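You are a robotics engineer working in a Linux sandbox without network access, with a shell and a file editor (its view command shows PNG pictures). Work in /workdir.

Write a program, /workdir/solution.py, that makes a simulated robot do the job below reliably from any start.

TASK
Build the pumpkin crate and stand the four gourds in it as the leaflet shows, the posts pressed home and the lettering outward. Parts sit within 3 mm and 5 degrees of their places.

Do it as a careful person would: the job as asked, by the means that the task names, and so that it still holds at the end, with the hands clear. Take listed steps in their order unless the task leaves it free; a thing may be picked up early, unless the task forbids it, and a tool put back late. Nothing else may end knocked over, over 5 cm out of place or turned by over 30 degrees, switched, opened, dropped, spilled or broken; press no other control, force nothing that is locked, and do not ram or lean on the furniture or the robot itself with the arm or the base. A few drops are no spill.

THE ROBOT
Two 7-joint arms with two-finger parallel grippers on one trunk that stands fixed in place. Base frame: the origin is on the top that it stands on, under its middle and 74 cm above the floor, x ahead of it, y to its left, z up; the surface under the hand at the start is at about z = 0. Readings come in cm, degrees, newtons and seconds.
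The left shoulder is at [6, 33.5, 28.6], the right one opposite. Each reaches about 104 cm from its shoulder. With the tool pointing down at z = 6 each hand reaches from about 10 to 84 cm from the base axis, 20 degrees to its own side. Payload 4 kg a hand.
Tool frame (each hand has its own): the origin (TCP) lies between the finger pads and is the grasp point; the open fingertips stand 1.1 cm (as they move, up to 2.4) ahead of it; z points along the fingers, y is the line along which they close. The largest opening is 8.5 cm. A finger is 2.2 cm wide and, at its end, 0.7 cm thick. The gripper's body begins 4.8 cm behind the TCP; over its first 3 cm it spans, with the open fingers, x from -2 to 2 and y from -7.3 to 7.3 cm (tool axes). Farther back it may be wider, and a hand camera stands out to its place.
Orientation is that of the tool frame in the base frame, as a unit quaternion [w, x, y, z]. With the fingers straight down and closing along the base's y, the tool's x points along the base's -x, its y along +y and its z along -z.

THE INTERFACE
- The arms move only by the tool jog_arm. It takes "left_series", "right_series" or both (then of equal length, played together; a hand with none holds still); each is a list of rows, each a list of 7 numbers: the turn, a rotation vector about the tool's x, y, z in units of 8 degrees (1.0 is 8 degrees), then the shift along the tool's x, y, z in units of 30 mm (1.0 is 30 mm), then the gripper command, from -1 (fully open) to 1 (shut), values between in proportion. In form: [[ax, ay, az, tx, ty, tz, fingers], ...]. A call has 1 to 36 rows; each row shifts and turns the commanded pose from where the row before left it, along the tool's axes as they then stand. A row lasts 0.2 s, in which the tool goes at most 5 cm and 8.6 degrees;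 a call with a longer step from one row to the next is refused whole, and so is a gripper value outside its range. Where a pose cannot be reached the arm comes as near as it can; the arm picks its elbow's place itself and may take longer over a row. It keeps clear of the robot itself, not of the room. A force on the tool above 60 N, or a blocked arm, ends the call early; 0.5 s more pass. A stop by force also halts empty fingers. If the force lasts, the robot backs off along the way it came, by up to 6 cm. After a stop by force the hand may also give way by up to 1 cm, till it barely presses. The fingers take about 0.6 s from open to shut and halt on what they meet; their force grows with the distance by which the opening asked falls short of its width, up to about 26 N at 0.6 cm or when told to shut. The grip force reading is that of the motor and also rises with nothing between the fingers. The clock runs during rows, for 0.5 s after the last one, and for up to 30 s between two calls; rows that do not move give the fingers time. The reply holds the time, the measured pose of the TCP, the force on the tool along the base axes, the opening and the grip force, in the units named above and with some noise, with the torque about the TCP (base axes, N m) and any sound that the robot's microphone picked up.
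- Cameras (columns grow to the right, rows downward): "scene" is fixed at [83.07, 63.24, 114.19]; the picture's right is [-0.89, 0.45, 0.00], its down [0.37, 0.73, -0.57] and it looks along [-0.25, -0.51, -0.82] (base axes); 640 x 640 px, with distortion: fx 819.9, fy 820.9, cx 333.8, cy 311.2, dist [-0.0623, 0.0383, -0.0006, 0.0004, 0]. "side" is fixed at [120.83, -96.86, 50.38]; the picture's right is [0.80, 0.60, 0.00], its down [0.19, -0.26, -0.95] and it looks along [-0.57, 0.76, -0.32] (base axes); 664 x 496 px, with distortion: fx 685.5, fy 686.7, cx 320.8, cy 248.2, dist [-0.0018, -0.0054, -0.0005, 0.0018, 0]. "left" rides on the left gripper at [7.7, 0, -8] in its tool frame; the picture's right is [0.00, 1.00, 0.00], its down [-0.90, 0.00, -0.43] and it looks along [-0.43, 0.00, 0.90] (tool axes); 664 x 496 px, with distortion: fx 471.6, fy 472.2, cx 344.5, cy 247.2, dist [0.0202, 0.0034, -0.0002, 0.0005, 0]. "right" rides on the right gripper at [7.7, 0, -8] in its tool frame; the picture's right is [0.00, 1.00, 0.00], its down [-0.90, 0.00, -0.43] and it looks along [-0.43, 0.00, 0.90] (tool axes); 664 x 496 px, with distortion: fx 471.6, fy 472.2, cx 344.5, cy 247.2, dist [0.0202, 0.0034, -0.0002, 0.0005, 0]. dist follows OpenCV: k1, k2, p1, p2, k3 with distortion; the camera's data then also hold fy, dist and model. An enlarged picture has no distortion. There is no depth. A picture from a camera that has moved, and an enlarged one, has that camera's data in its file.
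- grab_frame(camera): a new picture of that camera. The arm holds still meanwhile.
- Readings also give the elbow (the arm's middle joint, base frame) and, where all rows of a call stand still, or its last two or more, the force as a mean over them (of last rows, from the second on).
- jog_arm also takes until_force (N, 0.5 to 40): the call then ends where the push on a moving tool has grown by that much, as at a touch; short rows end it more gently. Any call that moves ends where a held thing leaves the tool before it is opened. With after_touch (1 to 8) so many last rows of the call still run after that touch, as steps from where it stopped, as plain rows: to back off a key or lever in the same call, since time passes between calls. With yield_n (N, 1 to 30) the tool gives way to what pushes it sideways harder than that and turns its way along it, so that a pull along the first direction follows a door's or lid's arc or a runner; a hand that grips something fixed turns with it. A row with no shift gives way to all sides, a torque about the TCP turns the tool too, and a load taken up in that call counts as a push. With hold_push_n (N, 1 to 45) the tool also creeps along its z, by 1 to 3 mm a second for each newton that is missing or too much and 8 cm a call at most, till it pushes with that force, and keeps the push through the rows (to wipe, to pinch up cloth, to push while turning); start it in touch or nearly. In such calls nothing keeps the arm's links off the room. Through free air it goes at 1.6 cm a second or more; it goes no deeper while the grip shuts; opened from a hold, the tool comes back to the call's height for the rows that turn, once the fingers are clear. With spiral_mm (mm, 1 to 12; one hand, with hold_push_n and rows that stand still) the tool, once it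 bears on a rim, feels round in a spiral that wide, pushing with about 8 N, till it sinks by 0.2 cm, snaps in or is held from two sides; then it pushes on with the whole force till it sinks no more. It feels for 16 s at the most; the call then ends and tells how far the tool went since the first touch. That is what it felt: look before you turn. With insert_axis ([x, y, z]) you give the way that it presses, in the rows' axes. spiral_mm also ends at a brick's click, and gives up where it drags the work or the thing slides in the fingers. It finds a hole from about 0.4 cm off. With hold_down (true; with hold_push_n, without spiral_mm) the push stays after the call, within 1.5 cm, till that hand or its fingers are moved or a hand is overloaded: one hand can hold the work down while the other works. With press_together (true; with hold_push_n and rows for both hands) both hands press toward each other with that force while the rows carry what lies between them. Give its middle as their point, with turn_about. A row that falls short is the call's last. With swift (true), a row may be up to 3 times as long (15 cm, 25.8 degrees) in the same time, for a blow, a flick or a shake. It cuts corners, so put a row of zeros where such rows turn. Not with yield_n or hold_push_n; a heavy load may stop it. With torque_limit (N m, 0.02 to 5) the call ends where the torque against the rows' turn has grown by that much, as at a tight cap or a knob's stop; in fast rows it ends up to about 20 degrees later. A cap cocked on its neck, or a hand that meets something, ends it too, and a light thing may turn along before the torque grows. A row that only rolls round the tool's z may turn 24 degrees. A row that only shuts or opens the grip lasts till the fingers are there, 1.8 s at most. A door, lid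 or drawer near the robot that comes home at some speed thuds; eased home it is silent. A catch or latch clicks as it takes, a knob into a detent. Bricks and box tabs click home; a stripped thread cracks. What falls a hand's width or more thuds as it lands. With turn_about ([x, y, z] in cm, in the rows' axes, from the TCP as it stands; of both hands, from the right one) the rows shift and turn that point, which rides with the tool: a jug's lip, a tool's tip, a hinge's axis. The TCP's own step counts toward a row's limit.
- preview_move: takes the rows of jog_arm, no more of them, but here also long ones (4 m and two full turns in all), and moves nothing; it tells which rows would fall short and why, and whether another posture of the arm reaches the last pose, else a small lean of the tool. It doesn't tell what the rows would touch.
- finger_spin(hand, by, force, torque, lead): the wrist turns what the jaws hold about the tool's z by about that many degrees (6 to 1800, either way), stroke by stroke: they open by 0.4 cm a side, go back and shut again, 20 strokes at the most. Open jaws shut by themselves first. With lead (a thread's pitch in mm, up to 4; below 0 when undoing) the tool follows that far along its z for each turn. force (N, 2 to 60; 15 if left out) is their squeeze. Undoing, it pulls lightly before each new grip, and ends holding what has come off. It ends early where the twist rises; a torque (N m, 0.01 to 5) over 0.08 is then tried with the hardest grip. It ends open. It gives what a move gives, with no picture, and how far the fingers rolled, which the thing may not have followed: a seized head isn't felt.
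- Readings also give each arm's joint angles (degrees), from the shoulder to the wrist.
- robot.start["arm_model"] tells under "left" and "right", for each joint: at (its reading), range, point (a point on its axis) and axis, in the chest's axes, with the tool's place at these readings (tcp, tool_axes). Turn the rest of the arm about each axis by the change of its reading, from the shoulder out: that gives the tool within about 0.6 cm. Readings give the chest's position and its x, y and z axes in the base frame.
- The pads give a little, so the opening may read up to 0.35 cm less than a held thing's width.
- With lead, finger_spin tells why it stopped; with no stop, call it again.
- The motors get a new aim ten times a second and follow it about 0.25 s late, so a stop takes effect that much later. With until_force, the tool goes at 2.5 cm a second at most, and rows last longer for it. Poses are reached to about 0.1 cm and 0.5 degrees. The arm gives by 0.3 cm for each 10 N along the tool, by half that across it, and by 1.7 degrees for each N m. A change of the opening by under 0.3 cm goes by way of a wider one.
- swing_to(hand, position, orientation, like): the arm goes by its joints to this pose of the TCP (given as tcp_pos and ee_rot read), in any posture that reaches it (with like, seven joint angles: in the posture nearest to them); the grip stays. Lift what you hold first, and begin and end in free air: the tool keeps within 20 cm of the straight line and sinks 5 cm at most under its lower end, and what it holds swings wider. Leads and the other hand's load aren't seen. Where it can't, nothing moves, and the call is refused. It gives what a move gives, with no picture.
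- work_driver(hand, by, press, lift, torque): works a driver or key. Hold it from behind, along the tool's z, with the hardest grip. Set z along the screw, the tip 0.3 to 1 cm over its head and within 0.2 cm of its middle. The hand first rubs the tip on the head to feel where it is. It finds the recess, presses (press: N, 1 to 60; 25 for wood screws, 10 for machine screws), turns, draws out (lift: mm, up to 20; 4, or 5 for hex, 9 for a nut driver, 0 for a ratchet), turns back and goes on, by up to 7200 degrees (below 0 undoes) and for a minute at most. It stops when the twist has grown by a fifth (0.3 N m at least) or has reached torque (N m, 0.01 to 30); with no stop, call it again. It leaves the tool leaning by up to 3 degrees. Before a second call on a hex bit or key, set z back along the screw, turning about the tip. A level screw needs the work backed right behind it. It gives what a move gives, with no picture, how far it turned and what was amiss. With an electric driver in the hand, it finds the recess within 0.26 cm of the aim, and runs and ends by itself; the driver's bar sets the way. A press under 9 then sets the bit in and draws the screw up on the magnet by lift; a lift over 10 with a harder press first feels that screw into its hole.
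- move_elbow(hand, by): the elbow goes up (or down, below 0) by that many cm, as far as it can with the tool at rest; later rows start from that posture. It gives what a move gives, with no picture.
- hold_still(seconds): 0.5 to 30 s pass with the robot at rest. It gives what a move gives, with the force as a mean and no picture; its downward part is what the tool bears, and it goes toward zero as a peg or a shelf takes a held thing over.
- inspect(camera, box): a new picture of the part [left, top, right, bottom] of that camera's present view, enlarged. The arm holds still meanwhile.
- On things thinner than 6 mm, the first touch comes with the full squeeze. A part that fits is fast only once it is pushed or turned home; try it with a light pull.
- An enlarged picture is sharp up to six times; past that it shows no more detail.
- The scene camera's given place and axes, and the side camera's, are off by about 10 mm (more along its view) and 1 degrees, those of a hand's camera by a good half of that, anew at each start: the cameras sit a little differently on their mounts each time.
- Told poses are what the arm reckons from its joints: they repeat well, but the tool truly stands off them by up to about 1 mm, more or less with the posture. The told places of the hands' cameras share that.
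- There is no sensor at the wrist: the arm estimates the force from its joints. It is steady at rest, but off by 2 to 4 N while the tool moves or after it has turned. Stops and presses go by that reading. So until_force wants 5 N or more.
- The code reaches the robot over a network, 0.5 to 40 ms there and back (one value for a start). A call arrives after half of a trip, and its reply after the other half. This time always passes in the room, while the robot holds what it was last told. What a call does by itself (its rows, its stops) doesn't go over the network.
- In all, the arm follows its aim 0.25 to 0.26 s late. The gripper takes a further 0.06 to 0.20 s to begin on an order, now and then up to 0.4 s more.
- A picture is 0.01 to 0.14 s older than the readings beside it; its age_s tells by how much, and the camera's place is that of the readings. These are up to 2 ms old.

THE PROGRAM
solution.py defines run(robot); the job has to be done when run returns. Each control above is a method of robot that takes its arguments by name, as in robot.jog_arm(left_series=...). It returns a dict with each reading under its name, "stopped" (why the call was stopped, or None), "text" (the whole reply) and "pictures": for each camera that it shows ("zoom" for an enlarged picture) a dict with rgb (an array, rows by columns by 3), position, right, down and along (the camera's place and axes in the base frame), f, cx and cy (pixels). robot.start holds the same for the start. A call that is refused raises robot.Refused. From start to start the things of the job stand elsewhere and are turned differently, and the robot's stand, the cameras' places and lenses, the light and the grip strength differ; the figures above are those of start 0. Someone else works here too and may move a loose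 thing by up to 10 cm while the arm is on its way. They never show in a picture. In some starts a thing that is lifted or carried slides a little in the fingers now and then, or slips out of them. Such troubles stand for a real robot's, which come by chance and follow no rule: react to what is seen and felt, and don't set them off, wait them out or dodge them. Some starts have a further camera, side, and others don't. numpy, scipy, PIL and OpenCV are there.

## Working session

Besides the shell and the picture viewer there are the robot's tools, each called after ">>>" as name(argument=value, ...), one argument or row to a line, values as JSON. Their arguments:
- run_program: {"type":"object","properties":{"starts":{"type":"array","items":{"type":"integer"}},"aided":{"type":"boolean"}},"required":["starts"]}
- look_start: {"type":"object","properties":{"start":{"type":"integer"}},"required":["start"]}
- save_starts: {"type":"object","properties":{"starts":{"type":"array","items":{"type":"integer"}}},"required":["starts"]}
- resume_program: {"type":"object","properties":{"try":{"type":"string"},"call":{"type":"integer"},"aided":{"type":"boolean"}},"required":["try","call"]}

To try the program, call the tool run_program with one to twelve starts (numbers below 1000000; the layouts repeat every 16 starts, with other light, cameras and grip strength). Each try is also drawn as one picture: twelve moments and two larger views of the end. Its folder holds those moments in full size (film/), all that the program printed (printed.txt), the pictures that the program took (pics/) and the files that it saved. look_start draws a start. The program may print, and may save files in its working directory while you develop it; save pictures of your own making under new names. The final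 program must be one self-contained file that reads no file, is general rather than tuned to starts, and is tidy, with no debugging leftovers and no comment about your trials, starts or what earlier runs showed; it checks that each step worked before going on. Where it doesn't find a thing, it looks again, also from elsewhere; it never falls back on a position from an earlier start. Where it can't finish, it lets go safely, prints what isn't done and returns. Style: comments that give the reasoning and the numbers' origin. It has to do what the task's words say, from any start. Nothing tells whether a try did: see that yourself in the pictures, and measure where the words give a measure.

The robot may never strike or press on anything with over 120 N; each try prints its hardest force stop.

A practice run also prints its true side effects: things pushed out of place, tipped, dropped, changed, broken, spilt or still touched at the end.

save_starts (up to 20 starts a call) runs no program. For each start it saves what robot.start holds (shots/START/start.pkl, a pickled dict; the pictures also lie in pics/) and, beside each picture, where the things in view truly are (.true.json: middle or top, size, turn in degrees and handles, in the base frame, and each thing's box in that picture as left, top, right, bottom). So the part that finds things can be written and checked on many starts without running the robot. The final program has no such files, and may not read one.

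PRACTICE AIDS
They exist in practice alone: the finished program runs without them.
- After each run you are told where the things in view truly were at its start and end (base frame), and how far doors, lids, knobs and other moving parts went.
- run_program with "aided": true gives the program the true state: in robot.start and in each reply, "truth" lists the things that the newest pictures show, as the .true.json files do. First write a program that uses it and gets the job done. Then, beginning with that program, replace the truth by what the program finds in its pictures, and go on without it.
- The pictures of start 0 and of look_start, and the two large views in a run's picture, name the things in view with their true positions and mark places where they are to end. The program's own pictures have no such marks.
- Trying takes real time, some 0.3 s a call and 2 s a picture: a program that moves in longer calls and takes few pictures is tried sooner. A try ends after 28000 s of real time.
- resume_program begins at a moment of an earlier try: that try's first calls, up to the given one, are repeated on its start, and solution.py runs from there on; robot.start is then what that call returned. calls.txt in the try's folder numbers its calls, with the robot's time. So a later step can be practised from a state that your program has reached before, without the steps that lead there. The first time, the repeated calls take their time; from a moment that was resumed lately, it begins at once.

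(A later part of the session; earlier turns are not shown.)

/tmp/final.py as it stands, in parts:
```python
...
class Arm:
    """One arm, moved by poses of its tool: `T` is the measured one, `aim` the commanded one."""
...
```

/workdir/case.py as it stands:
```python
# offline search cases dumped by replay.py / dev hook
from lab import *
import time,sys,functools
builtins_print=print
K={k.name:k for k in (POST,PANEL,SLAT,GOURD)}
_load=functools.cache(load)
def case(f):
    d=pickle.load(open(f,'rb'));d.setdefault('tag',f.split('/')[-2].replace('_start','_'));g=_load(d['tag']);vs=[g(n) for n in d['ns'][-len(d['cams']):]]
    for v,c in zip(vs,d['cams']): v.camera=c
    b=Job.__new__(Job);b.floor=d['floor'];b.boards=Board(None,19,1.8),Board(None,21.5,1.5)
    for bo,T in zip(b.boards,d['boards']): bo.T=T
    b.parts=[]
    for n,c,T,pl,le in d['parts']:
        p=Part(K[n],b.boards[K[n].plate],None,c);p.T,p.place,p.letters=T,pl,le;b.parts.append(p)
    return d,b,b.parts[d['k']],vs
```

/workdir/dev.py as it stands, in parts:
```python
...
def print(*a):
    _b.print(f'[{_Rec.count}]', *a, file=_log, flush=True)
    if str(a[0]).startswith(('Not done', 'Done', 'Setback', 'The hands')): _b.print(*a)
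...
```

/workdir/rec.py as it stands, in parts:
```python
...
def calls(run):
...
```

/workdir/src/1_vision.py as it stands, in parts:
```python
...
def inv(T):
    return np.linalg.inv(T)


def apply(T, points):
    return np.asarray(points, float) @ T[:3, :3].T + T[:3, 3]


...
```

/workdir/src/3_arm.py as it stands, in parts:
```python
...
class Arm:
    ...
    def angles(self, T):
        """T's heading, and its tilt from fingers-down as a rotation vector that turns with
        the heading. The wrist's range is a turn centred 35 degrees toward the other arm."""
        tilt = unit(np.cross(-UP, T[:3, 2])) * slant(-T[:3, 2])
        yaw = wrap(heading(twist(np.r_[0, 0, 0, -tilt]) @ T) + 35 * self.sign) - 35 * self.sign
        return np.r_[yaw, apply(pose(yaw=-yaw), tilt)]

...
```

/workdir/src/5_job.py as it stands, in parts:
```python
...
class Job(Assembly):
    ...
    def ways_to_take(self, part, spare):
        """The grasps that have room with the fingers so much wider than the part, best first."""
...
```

```bash
cd /workdir && sed -n 340,661p src/5_job.py
```

```text
        lows = (0, -1.2, 1.6, 3.2) if kind is POST else (0, -1)
        yaws = range(0, 360, kind.period or 20)
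        for yaw, lean, low, back in itertools.product(yaws, leans, lows, (0, 0.7, 1.4)):
            # From the side it is held nearer its middle, where its weight doesn't twist it.
            z = kind.grasp * (1 - 0.25 * abs(np.sin(np.radians(lean)))) - low
            cost = (lean / 60) ** 2 + (abs(low) + back) / 3
            yield backed(hand_pose((0, 0, z), yaw, lean), back), kind.width, cost
        return
    for x, yaw in itertools.product((0, 2, -2, 3.8, -3.8, 6, -6, 7.8, -7.8), (0, 180)):
        if abs(x) > kind.half - 1.2:
            continue
        for lean in (0, 15, -15, 30, -30):
            grasp, cost = hand_pose((x, 0, kind.grasp), yaw, lean), abs(x) / 4 + (lean / 45) ** 2
            yield grasp, THICKNESS, cost
            yield kind.flip @ grasp, THICKNESS, cost + 2
        # One that lies flat offers only its long edges; the tips go this far past its middle.
        for face, depth in itertools.product((90, -90), (EDGE_DEPTH, 0.05)):
            tips = hand_pose((0, 0, finger_reach(kind.top) - depth), yaw)
            yield pose((x, 0, kind.top / 2), roll=face) @ tips, kind.top, abs(x) / 4 + 2 - depth


class Job(Assembly):
    """Does the steps in order. After a failed one it finds the part again, stands it up
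    if need be, and repeats the step."""

    def __init__(self, robot):
        super().__init__(robot)
        self.setbacks = Trouble, robot.Refused
        self.current = self.parts[0]

    def stands(self, arm, part, held, berth):
        """Poses of the tool, best first, that stand the part on a free spot: a plate beside a
        slot, anything else on the table 5 cm left of its board, where a level hand has room."""
        kind, board = part.kind, part.board
        if abs(held[1, 2]) > 0.2 and not kind.plate:
            return iter(())  # gripped askew, it may have turned in the fingers
        if kind.plate:
            xs = [slot + way for slot in np.arange(-12.5, 13, 5) for way in (1.4, -1.4)]
            spots = [pose((x, 0, 0), 90) for x in sorted(xs, key=lambda x: abs(x - part.home[0, 3]))[:4]]
        else:
            side = np.sign(board.T[1, 1]) * (board.width / 2 + 5)
            spots = [pose((x, side, kind.below - board.thickness)) for x in (0, 7, -7)]
        found = []
        for (rank, spot), yaw in itertools.product(enumerate(spots), range(0, 360, 180 if kind.plate else 15)):
            tool = board.T @ spot @ pose(yaw=yaw) @ inv(held)
            # A tilted left hand does best pointing to the right, as its elbow bends that way.
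            cost = rank / 4 + abs(arm.angles(tool)[0]) / 360 - 4 * (tool[:2, 2] @ (0.25, -1)) * (not kind.plate)
            if slant(-tool[:3, 2]) < 90 and arm.in_range(tool) and arm.in_range(at_height(tool, SWING_HEIGHT)):
                found.append((cost, tool))
        return (tool for _, tool in sorted(found, key=lambda pair: pair[0]) if berth(tool, kind.opening) >= 0.3)

    def set_aside(self, part):
        """Stand the held part on a free spot. If the grasp doesn't allow that, lay it down
        beside the board, from where it can be grasped better."""
        arm = part.hand
        arm.move(shifted(arm.aim, (0, 0, 2)), step=0.5)
        arm.move(arm.above(arm.aim, SWING_HEIGHT), step=2)
        arm.aim = arm.T
        board = self.boards[arm is self.right]
        open_table = hand_pose(board.T[:3, 3] + (0, arm.sign * (board.width / 2 + 7), 1.8))
        stands = self.stands(arm, part, part.held, self.room(part)) if board is part.board else ()
        for tool in [*itertools.islice(stands, 3), open_table]:
            if arm.get_to(arm.above(tool, SWING_HEIGHT)) and arm.reaches(tool):
                break
        else:
            raise Trouble(f"there is no place to put the {part} down")
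        if arm.move(shifted(tool, (0, 0, 2)), step=0.5, settle=0, until_force=8):
            arm.move(shifted(tool, (0, 0, -0.7)), step=0.15, settle=0, until_force=6)
        print('   ASIDE', (arm.T @ part.held)[:3, 3], round(slant((arm.T @ part.held)[:3, 2]), 1), arm.T[2, 3] - tool[2, 3], arm.opening, arm.force)  #D
        self.release(arm, part)

    def release(self, arm, part):
        """Open the fingers and draw them back."""
        if part.hand is arm:
            part.hand, part.T = None, arm.T @ part.held
        arm.grip(min(max(arm.opening + 1.4, part.kind.opening), 8.5))
        if arm.aim[2, 3] < SWING_HEIGHT + 2:
            arm.move(backed(arm.aim, 7), step=1)
            arm.aim = arm.T

    def ways_to_take(self, part, spare):
        """The grasps that have room with the fingers so much wider than the part, best first."""
        arm, kind, berth = part.board.arm, part.kind, self.room(part)
        ways = []
        for grasp, span, cost in grasps(kind, part.T):
            tool = levelled(part.T @ grasp)
            tilt = slant(-tool[:3, 2])
            if tilt < 50 and arm.in_range(tool) and arm.in_range(at_height(backed(tool, 7), 20)):
                room = berth(tool, min(span + spare, 8.5))
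                if room:
                    laid_down = not kind.plate and next(self.stands(arm, part, inv(grasp), berth), None) is None
                    awkward = (abs(arm.angles(tool)[0] + 35 * arm.sign) / 180) ** 2
                    cost += (tilt / 30) ** 2 + awkward - 3 * room + 4 * laid_down + 2 * part.tries(tool)
                    ways.append((cost, tool, grasp, span, min(span + spare, 8.5)))
        print('   ways', spare, len(ways), np.sort([way[0] for way in ways])[:3])  #D
        return [way[1:] for way in sorted(ways, key=lambda way: way[0])]

    def take(self, part):
        """Grasp a part that lies anyhow, by the best way that has room; returns whether there is one."""
        arm, kind = part.board.arm, part.kind
        for tool, grasp, span, opening in (self.ways_to_take(part, 1.6) or self.ways_to_take(part, 0.8))[:6]:
            print('   TAKE', grasp[:3, 3], 'lean', round(slant(-grasp[:3, 2])), span, 'tool', tool[:3, 3], arm.angles(tool))  #D
            if arm.get_to(arm.above(backed(tool, 7), SWING_HEIGHT)) and arm.reaches(backed(tool, 7), tool):
                break
        else:
            return False
        part.tried.append(tool)
        arm.grip(opening)
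        arm.go(backed(tool, 7), step=0.5, until_force=10)
        arm.align(backed(tool, 2.5), [(0, 0, 0), (0, 0, 5)], 0.1)
        # By its edges, a plate is gripped as deep as what it lies on lets the tips go.
        further = EDGE_DEPTH - finger_reach(span) + abs(grasp[1, 3]) if span == kind.top else 0
        if not arm.move(backed(tool, -further), step=0.15, until_force=6):
            arm.move(backed(arm.aim, 0.1))  # they come forward as they close
        print('   at', untwist(inv(tool) @ arm.T), arm.force, arm.stopped)  #D
        if apply(inv(tool), arm.T[:3, 3])[2] < -0.5:
            raise Trouble(f"the fingers met something on the way to the {part}")
        self.close_on(arm, part, grasp, span)
        return True

    def drag(self, part):
        """Press on a part that the fingers can't get round, and slide it to where there is more room."""
        arm, kind, berth = part.board.arm, part.kind, self.room(part)
        solid, near = (Relief(self.surroundings(part), margin) for margin in (0, 3))
        middle = apply(part.T, kind.middle)
        body = apply(part.T, kind.shape.edges_from(apply(inv(part.T), middle + 50 * UP))[:, :3])
        limit = min(solid.over(body).min(), 0) - 0.2  # its pose is a little off
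        ways = []
        for angle, length, yaw in itertools.product(range(0, 360, 15), (2, 4, 6), (0, 45, -45, 90, -90)):
            way = apply(pose(yaw=angle), (length, 0, 0))
            tips = backed(hand_pose(middle + kind.width / 2 * UP, yaw), finger_reach(0))
            if LEAFLET_FOOT + 5 < (middle + way)[0] < 63 and arm.in_range(at_height(tips, 20)):
                if solid.over(body + np.linspace(0, 1, 8)[:, None, None] * way).min() > limit:
                    crowding = (near.over(body + way) < -0.4).mean()
                    tries = part.tries(shifted(tips, way))
                    ways.append((crowding + length / 100 + abs(yaw) / 900 + tries, tips, way))
        for _, tips, way in sorted(ways, key=lambda way: way[0]):
            if all(berth(shifted(tips, t * way), 0) for t in (0, 0.5, 1)):
                break
        else:
            raise Trouble(f"the {part} lies where the fingers can't get at it")
        print('   DRAG', len(ways), _, tips[:3, 3], heading(tips), way)  #D
        if not arm.get_to(arm.above(tips, SWING_HEIGHT)):
            raise Trouble(f"the {arm.side} hand can't get over the {part}")
        part.tried.append(shifted(tips, way))
        arm.grip(0)
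        arm.go(shifted(tips, (0, 0, 5)), step=1)
        if not arm.move(shifted(tips, (0, 0, -0.5)), step=0.2, settle=0, until_force=6):
            arm.move(shifted(arm.aim, way), step=0.3, hold_push_n=8)
            arm.aim = arm.T
            part.T = shifted(part.T, way)
        print('   dragged', arm.T[:3, 3], arm.force, arm.stopped)  #D
        arm.go(arm.above(arm.aim, 20), step=1)

    def turn_up(self, part):
        """A plate held by its edges, or upside down, can't be stood up by that hand. The left
        one takes it by an end, rolls it upright, and gives it back."""
        kind, left, right = part.kind, self.left, self.right
        grasp = inv(part.held)
        # The free end is the farther one, or else the one away from the right hand's camera.
        end = -np.sign(grasp[0, 3] + grasp[0, 0])
        by_end = pose((end * (kind.half - 0.3), 0, kind.top / 2), 90 + 90 * end) @ pose(pitch=90)
        # Over the crate, pointing right and a little ahead; with its camera down the
        # wrist is in the middle of its range, and can roll 160 degrees either way.
        rolled = hand_pose((52, -2, 24), 110, -90)
        approach = inv(by_end)[:3, :3] @ grasp[:3, 2]
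        roll = np.clip(-np.degrees(np.arctan2(approach[1], approach[0])), -160, 160)
        first = rolled @ pose(yaw=roll)
        self.lift(right, SWING_HEIGHT)
        left.grip(3.0)
        offer = first @ inv(by_end) @ grasp
        print('   TURN', end, roll, offer[:3, 3], right.angles(offer))  #D
        # The right hand waits to one side, as a swing strays by up to 20 cm.
        if not (right.get_to(hand_pose((52, -27, 30), right.angles(offer)[0])) and left.get_to(backed(first, 9))):
            raise Trouble(f"the hands can't meet to turn the {part} over")
        right.go(backed(offer, 6), offer, step=2)
        if not self.holds(part):
            raise Trouble(f"the {part} slipped out of the fingers")
        part.T = right.T @ part.held
        left.go(backed(part.T @ by_end, 4), step=2)
        left.align(backed(part.T @ by_end, 4), [(0, 0, 0)], 0.1)
        left.go(part.T @ by_end, step=0.5, until_force=8)
        self.close_on(left, part, by_end, THICKNESS)
        self.release(right, part)
        left.go(*(rolled @ pose(yaw=angle) for angle in np.linspace(roll, 0, 21)[1:]))
        part.T = left.T @ part.held
        # With its camera away from the left hand.
        if part.T[1, 0] > 0:
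            part.T, part.held, part.letters = part.T @ pose(yaw=180), part.held @ pose(yaw=180), -part.letters
        right.grip(kind.opening)
        self.pick(right, part)
        self.release(left, part)

    def empty_hands(self, part):
        """Both hands let go safely and get out of the way; the one with the part goes last."""
        for arm in sorted((self.left, self.right), key=lambda arm: arm is part.hand):
            arm.aim = arm.T
            arm.play(arm.still(4), arm.aim)
            if arm is part.hand and self.holds(part):
                self.set_aside(part)
            else:
                self.release(arm, part)
            arm.park()

    def has_entered(self, part, place):
        """Whether a plate or post is in its grooves or socket, if not yet all the way down."""
        kind, T = part.kind, inv(self.floor @ place) @ part.T
        if kind.plate:
            # Its lean is seen badly there, but nowhere else can both ends be inside the posts.
            ends = apply(T, [[(x, 0, z) for z in np.linspace(0, kind.top, 7)] for x in (-kind.half, kind.half)])
            inside = np.hypot(np.abs(ends[..., 0]) - kind.half, ends[..., 1]) < 0.8
            return (inside & (ends[..., 2] < POST_HEIGHT - place[2, 3] - 0.5)).any(1).all()
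        off = apply(T, kind.middle) - kind.middle
        in_line = slant(T[:3, 2]) < 4 and np.linalg.norm(off[:2]) < 0.4
        return kind is POST and in_line and off[2] < TENON_LENGTH - 0.15

    def ready(self, part):
        """Whether the part stands so that its step can begin as usual."""
        kind, arm, lying = part.kind, part.board.arm, part.T
        T = upright(lying @ pose(kind.middle)) @ pose(-kind.middle)
        if kind is GOURD:
            # Its tilt is seen only roughly; it is sure to be upright only on a board or the table.
            ground = self.ground(T[:3, 3])
            standing = slant(lying[:3, 2]) < 12 and abs(T[2, 3] - ground) < 0.7
            T = at_height(T, ground)
        else:
            # For a plate, the left hand needs the room left of the crate.
            standing = slant(lying[:3, 2]) < 3 and (kind is POST or T[1, 3] < self.floor[1, 3] - 8)
        if standing:
            part.T = T
            T, room = self.roomiest(part)
            if room >= 0.3 and arm.ceiling(T @ hand_pose((0, 0, 0))) > 20:
                return True
        part.T = lying
        return False

    def recover(self, part, place):
        """Returns True if the part turns out to be in its place, and False once it is ready
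        to be fetched again."""
        kind, picked_at, part.place = part.kind, part.T[:3, 3], None
        self.empty_hands(part)
        self.find_board(part.board, part)
        for _ in range(4):
            self.locate(part, place, picked_at)
            if self.has_entered(part, place):
                part.place, part.T = place, self.floor @ place
                return True
            if self.ready(part):
                return False
            if self.take(part):
                if kind.plate and slant(-inv(part.held)[:3, 2]) > 45:
                    self.turn_up(part)
                self.set_aside(part)
            else:
                self.drag(part)
            self.empty_hands(part)
        raise Trouble(f"the {part} could not be stood up")

    def seat(self, part):
        """Finish a post or plate that has fallen into its place."""
        if part.kind is POST:
            return self.seat_post(part)
        self.right.park()
        self.watch(part.place)
        self.seat_wall(part)

    def install(self, part, place, disturbed=False):
        """One step of the leaflet, begun again after each setback, up to six times."""
        put_in = {POST: self.set_post, GOURD: self.set_gourd}.get(part.kind, self.set_wall)
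        self.current = part
        for attempt in range(disturbed, 7):
            try:
                if attempt and self.recover(part, place):
                    return self.seat(part)
                return put_in(part, place)
            except self.setbacks as trouble:
                print(f"Setback: {trouble}")
        part.place = None
        raise Trouble(f"the {part} could not be put in")

    def place_at(self, at, yaw):
        """A place on the floor, turned so that a hand's camera looks from the far right: there
        it is clear of the leaflet and out of the watching hand's view."""
        return inv(self.floor) @ turned(self.floor @ pose(at, yaw), 180, -35)

    def build(self):
        """The leaflet's steps, in its order."""
        self.survey()
        for socket in sorted(SOCKETS):
            self.install(self.waiting(POST)[0], self.place_at((*socket, 0), 90))
        u, v = SOCKETS[0]
        self.watch(pose((u, 0, 0)))
        for way in (1, -1):
            self.install(self.waiting(PANEL)[0], self.place_at((way * u, 0, 0), 90))
        for (colour, z), way in itertools.product(((None, 0), ("teal", SLAT.top)), (1, -1)):
            self.install(self.waiting(SLAT, colour)[0], self.place_at((0, way * v, z), 0))
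        self.right.park()
        # The leaflet's view from above: green at top right and bottom left, orange between.
        for u, v in sorted(SEATS):
            gourd = self.waiting(GOURD, "green" if u * v > 0 else "orange")[0]
            self.install(gourd, self.place_at((u, v, -SEAT_DEPTH), 90))
        # A later gourd may have knocked an earlier one.
        for gourd in self.placed(GOURD):
            self.left.travel(gourd.T @ hand_pose((0, 0, 16)), 18)
            if not self.gourd_seated(gourd):
                self.install(gourd, gourd.place, disturbed=True)
        self.left.park()


def run(robot):
    """Do the job; if it can't be finished, let go safely and say what is missing."""
    job = Job(robot)
    try:
        job.build()
        print("Done: the crate is built and the gourds stand in it.")
    except job.setbacks as trouble:
        missing = [str(part) for part in job.parts if part.place is None]
        print(f"Not done: {trouble}. Not in place: {', '.join(missing)}.")
        try:
            job.empty_hands(job.current)
        except job.setbacks as trouble:
            print(f"The hands could not be cleared: {trouble}")
```

```bash
cd /workdir && cat lab.py rec.py dev.py drop.py && ls runs/021_start121/*.pkl
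```

```text
# offline access to a dev run: views with calibration from the log
import rec,re,glob,pickle,sheet,dbg,builtins
exec(''.join(open(f).read() for f in sorted(glob.glob('/workdir/src/[0-9]_*.py'))))
np.set_printoptions(precision=2,suppress=True,linewidth=170)
def tool(r,s):
    w,x,y,z=r[s+'_ee_rot'];T=pose(r[s+'_tcp_pos']);T[:3,:3]=Rotation.from_quat([x,y,z,w]).as_matrix();return T
def load(tag):
    run='/workdir/runs/'+tag.replace('_','_start');C=rec.calls(run)
    cal=[twist(np.array(m.split(),float)) for m in re.findall(r'cal \[([-\d. ]+)\] \[',open(run+'/log.txt').read())]
    fix=dict(zip(('left','right'),cal));V={}
    for n,name,kw,r in C:
        if not isinstance(r,dict): continue
        if 'left_tcp_pos' in r: last=r
        if name=='grab_frame' and kw['camera'] in fix:
            V[n]=(kw['camera'],r,last)
    def get(n):
        s,r,last=V[n];v=View(rec.pic(r['pictures'][s]));v.tool=v.told@inv(MOUNT);v.tool[:3,3]=last[s+'_tcp_pos']
        v.told=v.tool@MOUNT;v.camera=v.told@fix[s];v.in_front=[(finger_shape(last[s+'_grip_width']),v.tool)];v.truth=r.get('truth');v.last=last;return v
    get.ns=sorted(V);get.C=C
    return get
import pickle,glob,cv2,json,numpy as np
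def calls(run):
    out=[];f=open(run+'/calls.pkl','rb')
    while True:
        try: out.append(pickle.load(f))
        except EOFError: break
    k=0
    files=sorted(glob.glob(run+'/pics/*.png'),key=lambda f:int(f.split('/')[-1].split('_')[0]))
    later=[f for f in files if not f.split('/')[-1].startswith('000_')]
    for n,name,kw,r in out:
        if isinstance(r,dict) and r.get('pictures'):
            for c,p in r['pictures'].items():
                if n==0: p['file']=f'{run}/pics/000_{c}.png'
                else: p['file']=later[k];k+=1
    return out
def pic(p):
    p=dict(p);p['rgb']=cv2.imread(p['file'])[:,:,::-1].copy();return p


# ---- dev only
import pickle as _pk, time as _tm
class _Rec:
    count = 0; frames = []
    def __init__(s, robot):
        s._r = robot; s.start = robot.start; s.Refused = robot.Refused; s.n = 0
        s.f = open('calls.pkl', 'wb'); s._save('start', {}, robot.start)
    def _save(s, name, kw, r):
        if isinstance(r, dict):
            r = dict(r)
            if r.get('pictures'):
                r['pictures'] = {c: {k: v for k, v in p.items() if k != 'rgb'} for c, p in r['pictures'].items()}
        _pk.dump((s.n, name, kw, r), s.f); s.f.flush(); _Rec.frames += [s.n] * (name == 'grab_frame'); _Rec.count = s.n; s.n += 1
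    def __getattr__(s, name):
        def call(**kw):
            try:
                r = getattr(s._r, name)(**kw)
            except s.Refused as e:
                s._save(name, kw, 'REFUSED ' + str(e)); raise
            s._save(name, kw, r); s.last = r
            return r
        return call
np.set_printoptions(precision=2, suppress=True, linewidth=170)
_run = run
def run(robot):
    t = _tm.time()
    try: _run(_Rec(robot))
    except Exception:
        import traceback; print(traceback.format_exc()); _b.print(traceback.format_exc()[-600:])
    finally: print('real time', round(_tm.time() - t))
import builtins as _b
_log = open('log.txt', 'w')
def print(*a):
    _b.print(f'[{_Rec.count}]', *a, file=_log, flush=True)
    if str(a[0]).startswith(('Not done', 'Done', 'Setback', 'The hands')): _b.print(*a)
import os as _os
def _hook(fn, orig):
    def hook(self, part, views, x, relief):
        found = orig(self, part, views, x, relief)
        _pk.dump(dict(fn=fn, ns=_Rec.frames[-len(views):], cams=[v.camera for v in views], floor=self.floor, boards=[b.T for b in self.boards],
                      parts=[(p.kind.name, p.colour, p.T, p.place, p.letters) for p in self.parts], k=self.parts.index(part), x=x,
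                      found=(found.T, found.share, found.count)), open(f'case{_Rec.count:03d}.pkl', 'wb'))
        truth = [t for t in self.left.robot.last.get('truth') or [] if part.kind.name in t['name']]
        if truth:
            c = apply(found.T, (0, 0, (part.kind.top - part.kind.below) / 2)); t = min(truth, key=lambda t: np.linalg.norm(t['centre'] - c))
            print('   TRUTH miss', c - t['centre'], 'tilt', t.get('tilt'))
        return found
    return hook
for _fn in ('find_wooden', 'find_gourd'): setattr(Bench, _fn, _hook(_fn, getattr(Bench, _fn)))


# ---- dev only: drop parts on purpose, at a random moment while they are carried
import random as _rnd
_drop = dict(plan={}, job=None)
_init = Bench.__init__
def _init_drop(self, robot):
    _init(self, robot); _drop['job'] = self
    _rnd.seed(repr(robot.start['left_tcp_pos']) + repr(robot.start['pictures']['scene']['position']))
    steps = [_rnd.choice(range(4)), _rnd.choice((4, 5)), _rnd.choice(range(6, 10)), _rnd.choice(range(10, 14))]
    _drop['plan'] = {k: _rnd.randrange(2, 38) for k in steps}; print('   plan', _drop['plan'])
Bench.__init__ = _init_drop
_play = Arm.play
def _play_drop(self, rows, goal, **options):
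    job = _drop['job']; step = len(job.placed())
    if step in _drop['plan'] and any(p.hand is self for p in job.parts):
        for k, row in enumerate(rows):
            _drop['plan'][step] -= any(row[:6])
            if _drop['plan'][step] < 0:
                del _drop['plan'][step]
                wide = 1 - (self.opening + 1.0) / 4.25
                rows = [list(r) for r in rows[:k + 3]] + [[0.0] * 7] * 2
                rows = rows[:k] + [r[:6] + [wide] for r in rows[k:]]
                _play(self, rows, None, **options)
                _play(self, self.still(1), None)
                self.stopped, self.aim = 'dropped on purpose', self.T
                print('   DROPPED', self.T[:3, 3])
                return False
    return _play(self, rows, goal, **options)
Arm.play = _play_drop
runs/021_start121/calls.pkl
runs/021_start121/case1006.pkl
runs/021_start121/case1030.pkl
runs/021_start121/case1054.pkl
runs/021_start121/case1086.pkl
runs/021_start121/case1110.pkl
runs/021_start121/case1134.pkl
runs/021_start121/case115.pkl
runs/021_start121/case1158.pkl
runs/021_start121/case1190.pkl
runs/021_start121/case1214.pkl
runs/021_start121/case1237.pkl
runs/021_start121/case1261.pkl
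runs/021_start121/case193.pkl
runs/021_start121/case230.pkl
runs/021_start121/case341.pkl
runs/021_start121/case351.pkl
runs/021_start121/case375.pkl
runs/021_start121/case385.pkl
runs/021_start121/case393.pkl
runs/021_start121/case402.pkl
runs/021_start121/case410.pkl
runs/021_start121/case420.pkl
runs/021_start121/case482.pkl
runs/021_start121/case673.pkl
runs/021_start121/case695.pkl
runs/021_start121/case719.pkl
runs/021_start121/case743.pkl
runs/021_start121/case775.pkl
runs/021_start121/case799.pkl
runs/021_start121/case823.pkl
runs/021_start121/case847.pkl
runs/021_start121/case879.pkl
runs/021_start121/case902.pkl
runs/021_start121/case926.pkl
runs/021_start121/case950.pkl
runs/021_start121/case982.pkl
```

```bash
cd /workdir && cat > t30.py <<'E'
from case import *
import sys,types,rec,os
for f in sys.argv[1:]:
    d,b,part,vs=case(f)
    rob=types.SimpleNamespace(start=rec.calls(os.path.dirname(f))[0][3])
    b.left,b.right=Arm(rob,'left'),Arm(rob,'right');b.boards[0].arm=b.left;b.boards[1].arm=b.right
    builtins.print(f,part,apply(inv(b.floor),apply(d['found'][0],part.kind.middle)),(inv(b.floor)@d['found'][0])[:3,2])
    part.T=d['found'][0];t=time.time()
    for sp in (1.6,.8):
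        w=b.ways_to_take(part,sp)
        if w: builtins.print('   ',b.left.angles(w[0][0]),w[0][0][:3,3],w[0][2:],round(time.time()-t));break
E
python t30.py runs/021_start121/case{673,695,719,743,775,1006}.pkl
```

```text
runs/021_start121/case673.pkl orange gourd [ 0.48 -2.15  2.73] [ 0.81  0.53 -0.25]
   ways 1.6 0 []
   ways 0.8 0 []
runs/021_start121/case695.pkl orange gourd [ 1.73 -2.77  2.45] [ 0.94  0.34 -0.02]
   ways 1.6 0 []
   ways 0.8 0 []
runs/021_start121/case719.pkl orange gourd [ 2.5  -2.29  2.45] [ 0.93  0.36 -0.1 ]
   ways 1.6 0 []
   ways 0.8 0 []
runs/021_start121/case743.pkl orange gourd [ 3.79 -2.71  2.1 ] [ 0.9   0.41 -0.15]
   ways 1.6 6 [8.93 9.32 9.63]
    [-90.   0.   0.   0.] [50.24  1.05  4.61] (np.float64(5.734732593658877), np.float64(7.334732593658877)) 1
runs/021_start121/case775.pkl orange gourd [ 4.   -2.79  2.14] [ 0.93  0.37 -0.02]
   ways 1.6 6 [8.8  9.19 9.5 ]
    [-90.  -0.   0.   0.] [50.3   1.23  4.64] (np.float64(5.615873478953066), np.float64(7.215873478953066)) 1
runs/021_start121/case1006.pkl orange gourd [ 4.24 -2.41  2.04] [ 0.88  0.48 -0.05]
   ways 1.6 0 []
   ways 0.8 0 []
```

```bash
cd /workdir && sed -n 1,330p src/1_vision.py
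```

```text
"""Builds the pumpkin crate and stands the four gourds in it.

The leaflet's order is: posts, end panels, plain slats, lettered slats, gourds.
Everything is measured with the hand cameras, by fitting the known edges of the
parts to the pictures. The left hand sets the posts and gourds. The right hand
threads the walls into their grooves while the left one's camera looks on. A part
that slips, or isn't where it was, is searched for, stood up and fetched again.
"""

import copy
import functools
import itertools

import cv2
import numpy as np
from scipy import fft, ndimage
from scipy.optimize import least_squares
from scipy.spatial.transform import Rotation

# ---------------------------------------------------------------- frames
# A pose is a 4 x 4 matrix; lengths are in cm and angles in degrees.


def pose(at=(0, 0, 0), yaw=0.0, pitch=0.0, roll=0.0):
    T = np.eye(4)
    T[:3, :3] = Rotation.from_euler("ZYX", [yaw, pitch, roll], degrees=True).as_matrix()
    T[:3, 3] = at
    return T


def twist(d):
    """The pose of a shift d[:3] and a rotation vector d[3:]."""
    T = np.eye(4)
    T[:3, :3] = Rotation.from_rotvec(d[3:], degrees=True).as_matrix()
    T[:3, 3] = d[:3]
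    return T


def untwist(T):
    return np.r_[T[:3, 3], Rotation.from_matrix(T[:3, :3]).as_rotvec(degrees=True)]


def inv(T):
    return np.linalg.inv(T)


def apply(T, points):
    return np.asarray(points, float) @ T[:3, :3].T + T[:3, 3]


def shifted(T, by):
    """T moved along the base's axes."""
    return pose(by) @ T


def about(point, turn):
    """The same turn, about this point."""
    return pose(point) @ turn @ inv(pose(point))


def heading(T):
    return np.degrees(np.arctan2(T[1, 0], T[0, 0]))


def slant(direction):
    """The angle between a unit vector and straight up."""
    return np.degrees(np.arccos(np.clip(direction[2], -1, 1)))


def wrap(angle, period=360.0):
    return (angle + period / 2) % period - period / 2


def unit(v):
    return v / np.maximum(np.linalg.norm(v, axis=-1, keepdims=True), 1e-9)


def gap(A, B):
    """Distance and angle between two poses."""
    d = untwist(inv(A) @ B)
    return np.linalg.norm(d[:3]), np.linalg.norm(d[3:])


# ---------------------------------------------------------------- models


class Shape:
    """Points along a thing's edges, to be matched with edges in a picture, and
    boxes that stand for its bulk, to tell what it hides."""

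    def __init__(self, bevel=0.0):
        self.bevel = bevel
        self.faint_creases = True  # an edge between two faces in view may hardly show
        self.boxes = []
        self.edges = np.zeros((0, 13))  # point, tangent, two face normals, kind

    def line(self, a, b, face1, face2, kind=0, step=0.3):
        """Kind 0 is a solid's edge. Kind 1 is a rim on a face (face1 is that
        face) whose side toward face2 is the darker one."""
        a, b = np.array(a, float), np.array(b, float)
        length = np.linalg.norm(b - a)
        margin = min(0.12 / length, 0.3)  # corners are blurred and rounded
        count = max(2, round(length / step))
        rows = [np.r_[a + t * (b - a), (b - a) / length, face1, face2, kind]
                for t in np.linspace(margin, 1 - margin, count)]
        self.edges = np.vstack([self.edges, rows])

    def prism(self, outline, low, high, step, upright_step):
        """An upright solid; its outline runs anticlockwise."""
        corners = np.c_[np.array(outline, float), np.zeros(len(outline))]
        along = unit(np.roll(corners, -1, 0) - corners)
        out = np.cross(along, UP)
        for i, (a, b) in enumerate(zip(corners, np.roll(corners, -1, 0))):
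            self.line(a + high * UP, b + high * UP, UP, out[i], step=step)
            self.line(a + low * UP, b + low * UP, -UP, out[i], step=step)
            if np.cross(along[i - 1], along[i])[2] > 0:
                self.line(a + low * UP, a + high * UP, out[i - 1], out[i], step=upright_step)

    def rim(self, outline, step=0.3, dark_inside=True):
        corners = np.c_[np.array(outline, float), np.zeros(len(outline))]
        for a, b in zip(corners, np.roll(corners, -1, 0)):
            inward = np.cross(UP, unit(b - a))
            self.line(a, b, UP, inward if dark_inside else -inward, 1, step)

    def ring(self, middle, radius, count=36):
        angles = np.linspace(0, 2 * np.pi, count, endpoint=False)
        out = np.c_[np.cos(angles), np.sin(angles), 0 * angles]
        rows = np.c_[np.r_[middle, 0] + radius * out, np.cross(UP, out),
                     np.tile(UP, (count, 1)), -out, np.ones(count)]
        self.edges = np.vstack([self.edges, rows])

    def box(self, low, high):
        self.boxes.append((np.array(low, float), np.array(high, float)))
        return self

    def add(self, other, T):
        """Take in another shape that stands square to this one."""
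        e = other.edges.copy()
        self.bevel = max(self.bevel, other.bevel)
        e[:, :3] = apply(T, e[:, :3])
        for k in (3, 6, 9):
            e[:, k:k + 3] = e[:, k:k + 3] @ T[:3, :3].T
        self.edges = np.vstack([self.edges, e])
        for box in other.boxes:
            corners = apply(T, box)
            self.box(corners.min(0), corners.max(0))
        return self

    def edges_from(self, eye):
        """Straight edges are the same from every viewpoint."""
        return self.edges

    def upper(self, T):
        """The shape without the edges that are underneath when it lies at T: those merge
        with its shadow. The creases between lit tops and shaded sides show well."""
        shape = copy.copy(self)
        shape.edges = self.edges[(self.edges[:, 6:9] + self.edges[:, 9:12]) @ T[2, :3] > -0.5]
        shape.faint_creases = False
        return shape

    def tops(self):
        """The corners of each level face that it shows from above."""
        return [[(x, y, high[2]) for x, y in rectangle(*(high - low)[:2], (high + low) / 2)]
                for low, high in self.boxes]

    def hides(self, T, eye, points):
        """Which points lie behind this shape, standing at T, as seen from eye."""
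        back = inv(T)
        start = apply(back, eye)
        ray = apply(back, points) - start
        ray[np.abs(ray) < 1e-9] = 1e-9
        hidden = np.zeros(len(points), bool)
        for low, high in self.boxes:
            a, b = (low - start) / ray, (high - start) / ray
            enter, leave = np.minimum(a, b).max(1), np.maximum(a, b).min(1)
            hidden |= (enter < leave) & (enter < 1) & (leave > 0)
        return hidden


class GourdShape(Shape):
    """A gourd's body as a smooth barrel, origin in the middle of its foot. Its
    outline slides over the surface, so it is worked out for each viewpoint."""

    RADIUS, WAIST, HALF, POWER = 2.31, 3.3, 3.7, 2.44

    def edges_from(self, eye):
        t = np.linspace(-1, 1, 81)
        radius = self.RADIUS * (1 - np.abs(t) ** self.POWER) ** (1 / self.POWER)
        height = np.maximum(self.WAIST + self.HALF * t, 0)
        sight = self.WAIST * UP - eye
        ray = unit(sight)
        first = unit(np.cross(ray, np.eye(3)[np.abs(ray).argmin()]))
        angles = np.linspace(0, 2 * np.pi, 60, endpoint=False)[:, None]
        around = np.cos(angles) * first + np.sin(angles) * np.cross(ray, first)
        out = unit(around - ray * self.RADIUS / np.linalg.norm(sight))
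        k = (np.linalg.norm(out[:, :2], axis=1)[:, None] * radius + out[:, 2:] * height).argmax(1)
        point = np.c_[unit(out[:, :2]) * radius[k, None], height[k]]
        return np.c_[point, np.cross(ray, around), unit(eye - point), -out, np.ones(len(point))]

    def tops(self):
        """Steps that enclose the ribs and the crooked stem."""
        return [[apply(pose(yaw=angle), (radius, 0, z)) for angle in range(0, 360, 30)]
                for radius, z in ((2.5, 5.2), (2.1, 6.3), (1.5, 7.0), (0.7, 8.3))]

    def hides(self, T, eye, points):
        scale = 0.96 * np.array([self.RADIUS, self.RADIUS, self.WAIST])
        start = (apply(inv(T), eye) - self.WAIST * UP) / scale
        ray = (apply(inv(T), points) - self.WAIST * UP) / scale - start
        t = np.clip(-(ray @ start) / (ray ** 2).sum(1), 0, 1)
        return np.linalg.norm(start + t[:, None] * ray, axis=1) < 1


UP = np.array([0.0, 0.0, 1.0])
QUARTERS = [(1, 1), (-1, 1), (-1, -1), (1, -1)]


def rectangle(length, width, middle=(0, 0)):
    return [(middle[0] + a * length / 2, middle[1] + b * width / 2) for a, b in QUARTERS]


# The kit's measures, read off enlarged pictures of its parts.
FLOOR_TOP = 1.8
SOCKETS = [(9.8 * a, 5.8 * b) for a, b in QUARTERS]
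SOCKET_WIDTH = 1.26
SEATS = [(4.3 * a, 2.7 * b) for a, b in QUARTERS]
SEAT_RADIUS = 2.03
SEAT_DEPTH = 0.4
POST_WIDTH, POST_HEIGHT = 2.2, 6.8
TENON_WIDTH, TENON_LENGTH = 1.2, 1.2
GROOVE_WIDTH, CORE_WIDTH = 0.7, 1.1
THICKNESS, CHAMFER = 0.6, 0.18
BOARD_LENGTH = 30.0
LEAFLET_FOOT = 30.0  # in x, with a margin
# The paints against the wood around them: log(red / green), log(blue / green).
PAINTS = {"orange": (0.42, -0.52), "green": (-0.31, 0.08), "teal": (-0.6, 0.2)}


def floor_shape(open_sockets):
    """Origin in the middle of the top face, x along the length."""
    shape = Shape()
    for middle in open_sockets:
        shape.rim(rectangle(SOCKET_WIDTH, SOCKET_WIDTH, middle), step=0.15)
    for middle in SEATS:
        shape.ring(middle, SEAT_RADIUS)
    return shape.box((-11.3, -7.3, -FLOOR_TOP), (11.3, 7.3, -0.1))


def post_shape():
    """Origin in the middle of the shoulder that comes to rest on the floor."""
    h, g, c = POST_WIDTH / 2, GROOVE_WIDTH / 2, CORE_WIDTH / 2
    side = [(h, -h), (h, -g), (c, -g), (c, g), (h, g)]
    outline = [apply(pose(yaw=90 * k), (x, y, 0))[:2] for k in range(4) for x, y in side]
    shape = Shape(bevel=0.07)
    shape.prism(outline, 0, POST_HEIGHT, 0.15, 0.25)
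    shape.box((-c, -c, 0), (c, c, POST_HEIGHT))
    for a, b in QUARTERS:
        legs = np.array([(a * g, b * g, 0), (a * h, b * h, POST_HEIGHT)])
        shape.box(legs.min(0), legs.max(0))
    return shape


def plate_shape(length, height):
    """A slat or end panel: origin in the middle of the lower edge, x along it."""
    x, c = length / 2, CHAMFER
    flat = Shape(bevel=0.05)
    flat.prism([(c - x, 0), (x - c, 0), (x, c), (x, height - c), (x - c, height), (c - x, height),
                (-x, height - c), (-x, c)], -THICKNESS / 2, THICKNESS / 2, 0.3, 0.07)
    flat.box((-x, c, -THICKNESS / 2), (x, height - c, THICKNESS / 2))
    flat.box((c - x, 0, -THICKNESS / 2), (x - c, height, THICKNESS / 2))
    return Shape().add(flat, pose(roll=90))


def peg_shape(width, low, high):
    """A post's tenon or a gourd's stem, in the frame of its part."""
    shape = Shape(bevel=0.1)
    shape.prism(rectangle(width, width), low, high, 0.12, 0.12)
    return shape.box((-width / 2, -width / 2, low), (width / 2, width / 2, high))


def handle_shape():
    """The straight rims of the hand hole near an end panel's top, on both faces."""
    shape = Shape(bevel=0.05)
    for side, (z, inward) in itertools.product((1, -1), ((3.6, UP), (5.0, -UP))):
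        y = side * THICKNESS / 2
        shape.line((-1.7, y, z), (1.7, y, z), (0, side, 0), inward, step=0.15)
    for low, high in ((0, 3.6), (5.0, 6.0)):
        shape.box((-2.4, -THICKNESS / 2, low), (2.4, THICKNESS / 2, high))
    return shape


def board_shape(width, thickness):
    """A kit board, paler than the table; origin on its top, x along its length."""
    shape = Shape()
    shape.rim(rectangle(BOARD_LENGTH, width), step=0.6, dark_inside=False)
    return shape.box((-BOARD_LENGTH / 2, -width / 2, -thickness), (BOARD_LENGTH / 2, width / 2, -0.1))


def leaflet_shape():
    """Steps that enclose the leaflet, which leans back between the crate and the robot."""
    shape = Shape()
    for z in range(3, 28, 3):
        shape.box((5, -24, 0), (LEAFLET_FOOT + 1.5 - 0.55 * z, 24, z))
    return shape


def finger_reach(opening):
    """How far the fingertips stand ahead of the TCP: 2.4 shut, 1.1 wide open."""
    return 2.4 - 1.3 * (opening / 8.5) ** 2.5


def finger_shape(opening):
    """Pads, fingers, knuckles and links in the tool's frame, as the other hand's camera shows them."""
    tip, y = finger_reach(opening), opening / 2
    shape = Shape()
    for s in (1, -1):
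        for x, thick, back, front in ((1.15, 0.8, 4.0, -0.05), (1.05, 1.5, 4.2, 0.5),
                                      (1.5, 3.3, 5.6, 3.8), (2.0, 7.2 - y, 9.5, 5.2)):
            ys = sorted((s * y, s * (y + thick)))
            shape.box((-x, ys[0], tip - back), (x, ys[1], tip - front))
    return shape


def hand_points(opening):
    """Points all through the hand and wrist, in the tool's frame, close enough
    together that no part fits between them."""
    shape = finger_shape(opening)
    shape.box((-2, -4.5, -8), (2, 4.5, -4.8)).box((-4, -4.5, -15), (4, 4.5, -8))  # palm, motor
    shape.box((4, -2.5, -12.5), (10.5, 2.5, -6.8))                                # camera
    shape.box((-4.5, -4.5, -35), (4.5, 4.5, -15)).box((4.5, -4.5, -20), (9, 4.5, -15))  # wrist
    grids = [np.meshgrid(*(np.linspace(a, b, int((b - a) / spacing) + 2) for a, b in zip(low, high)))
```

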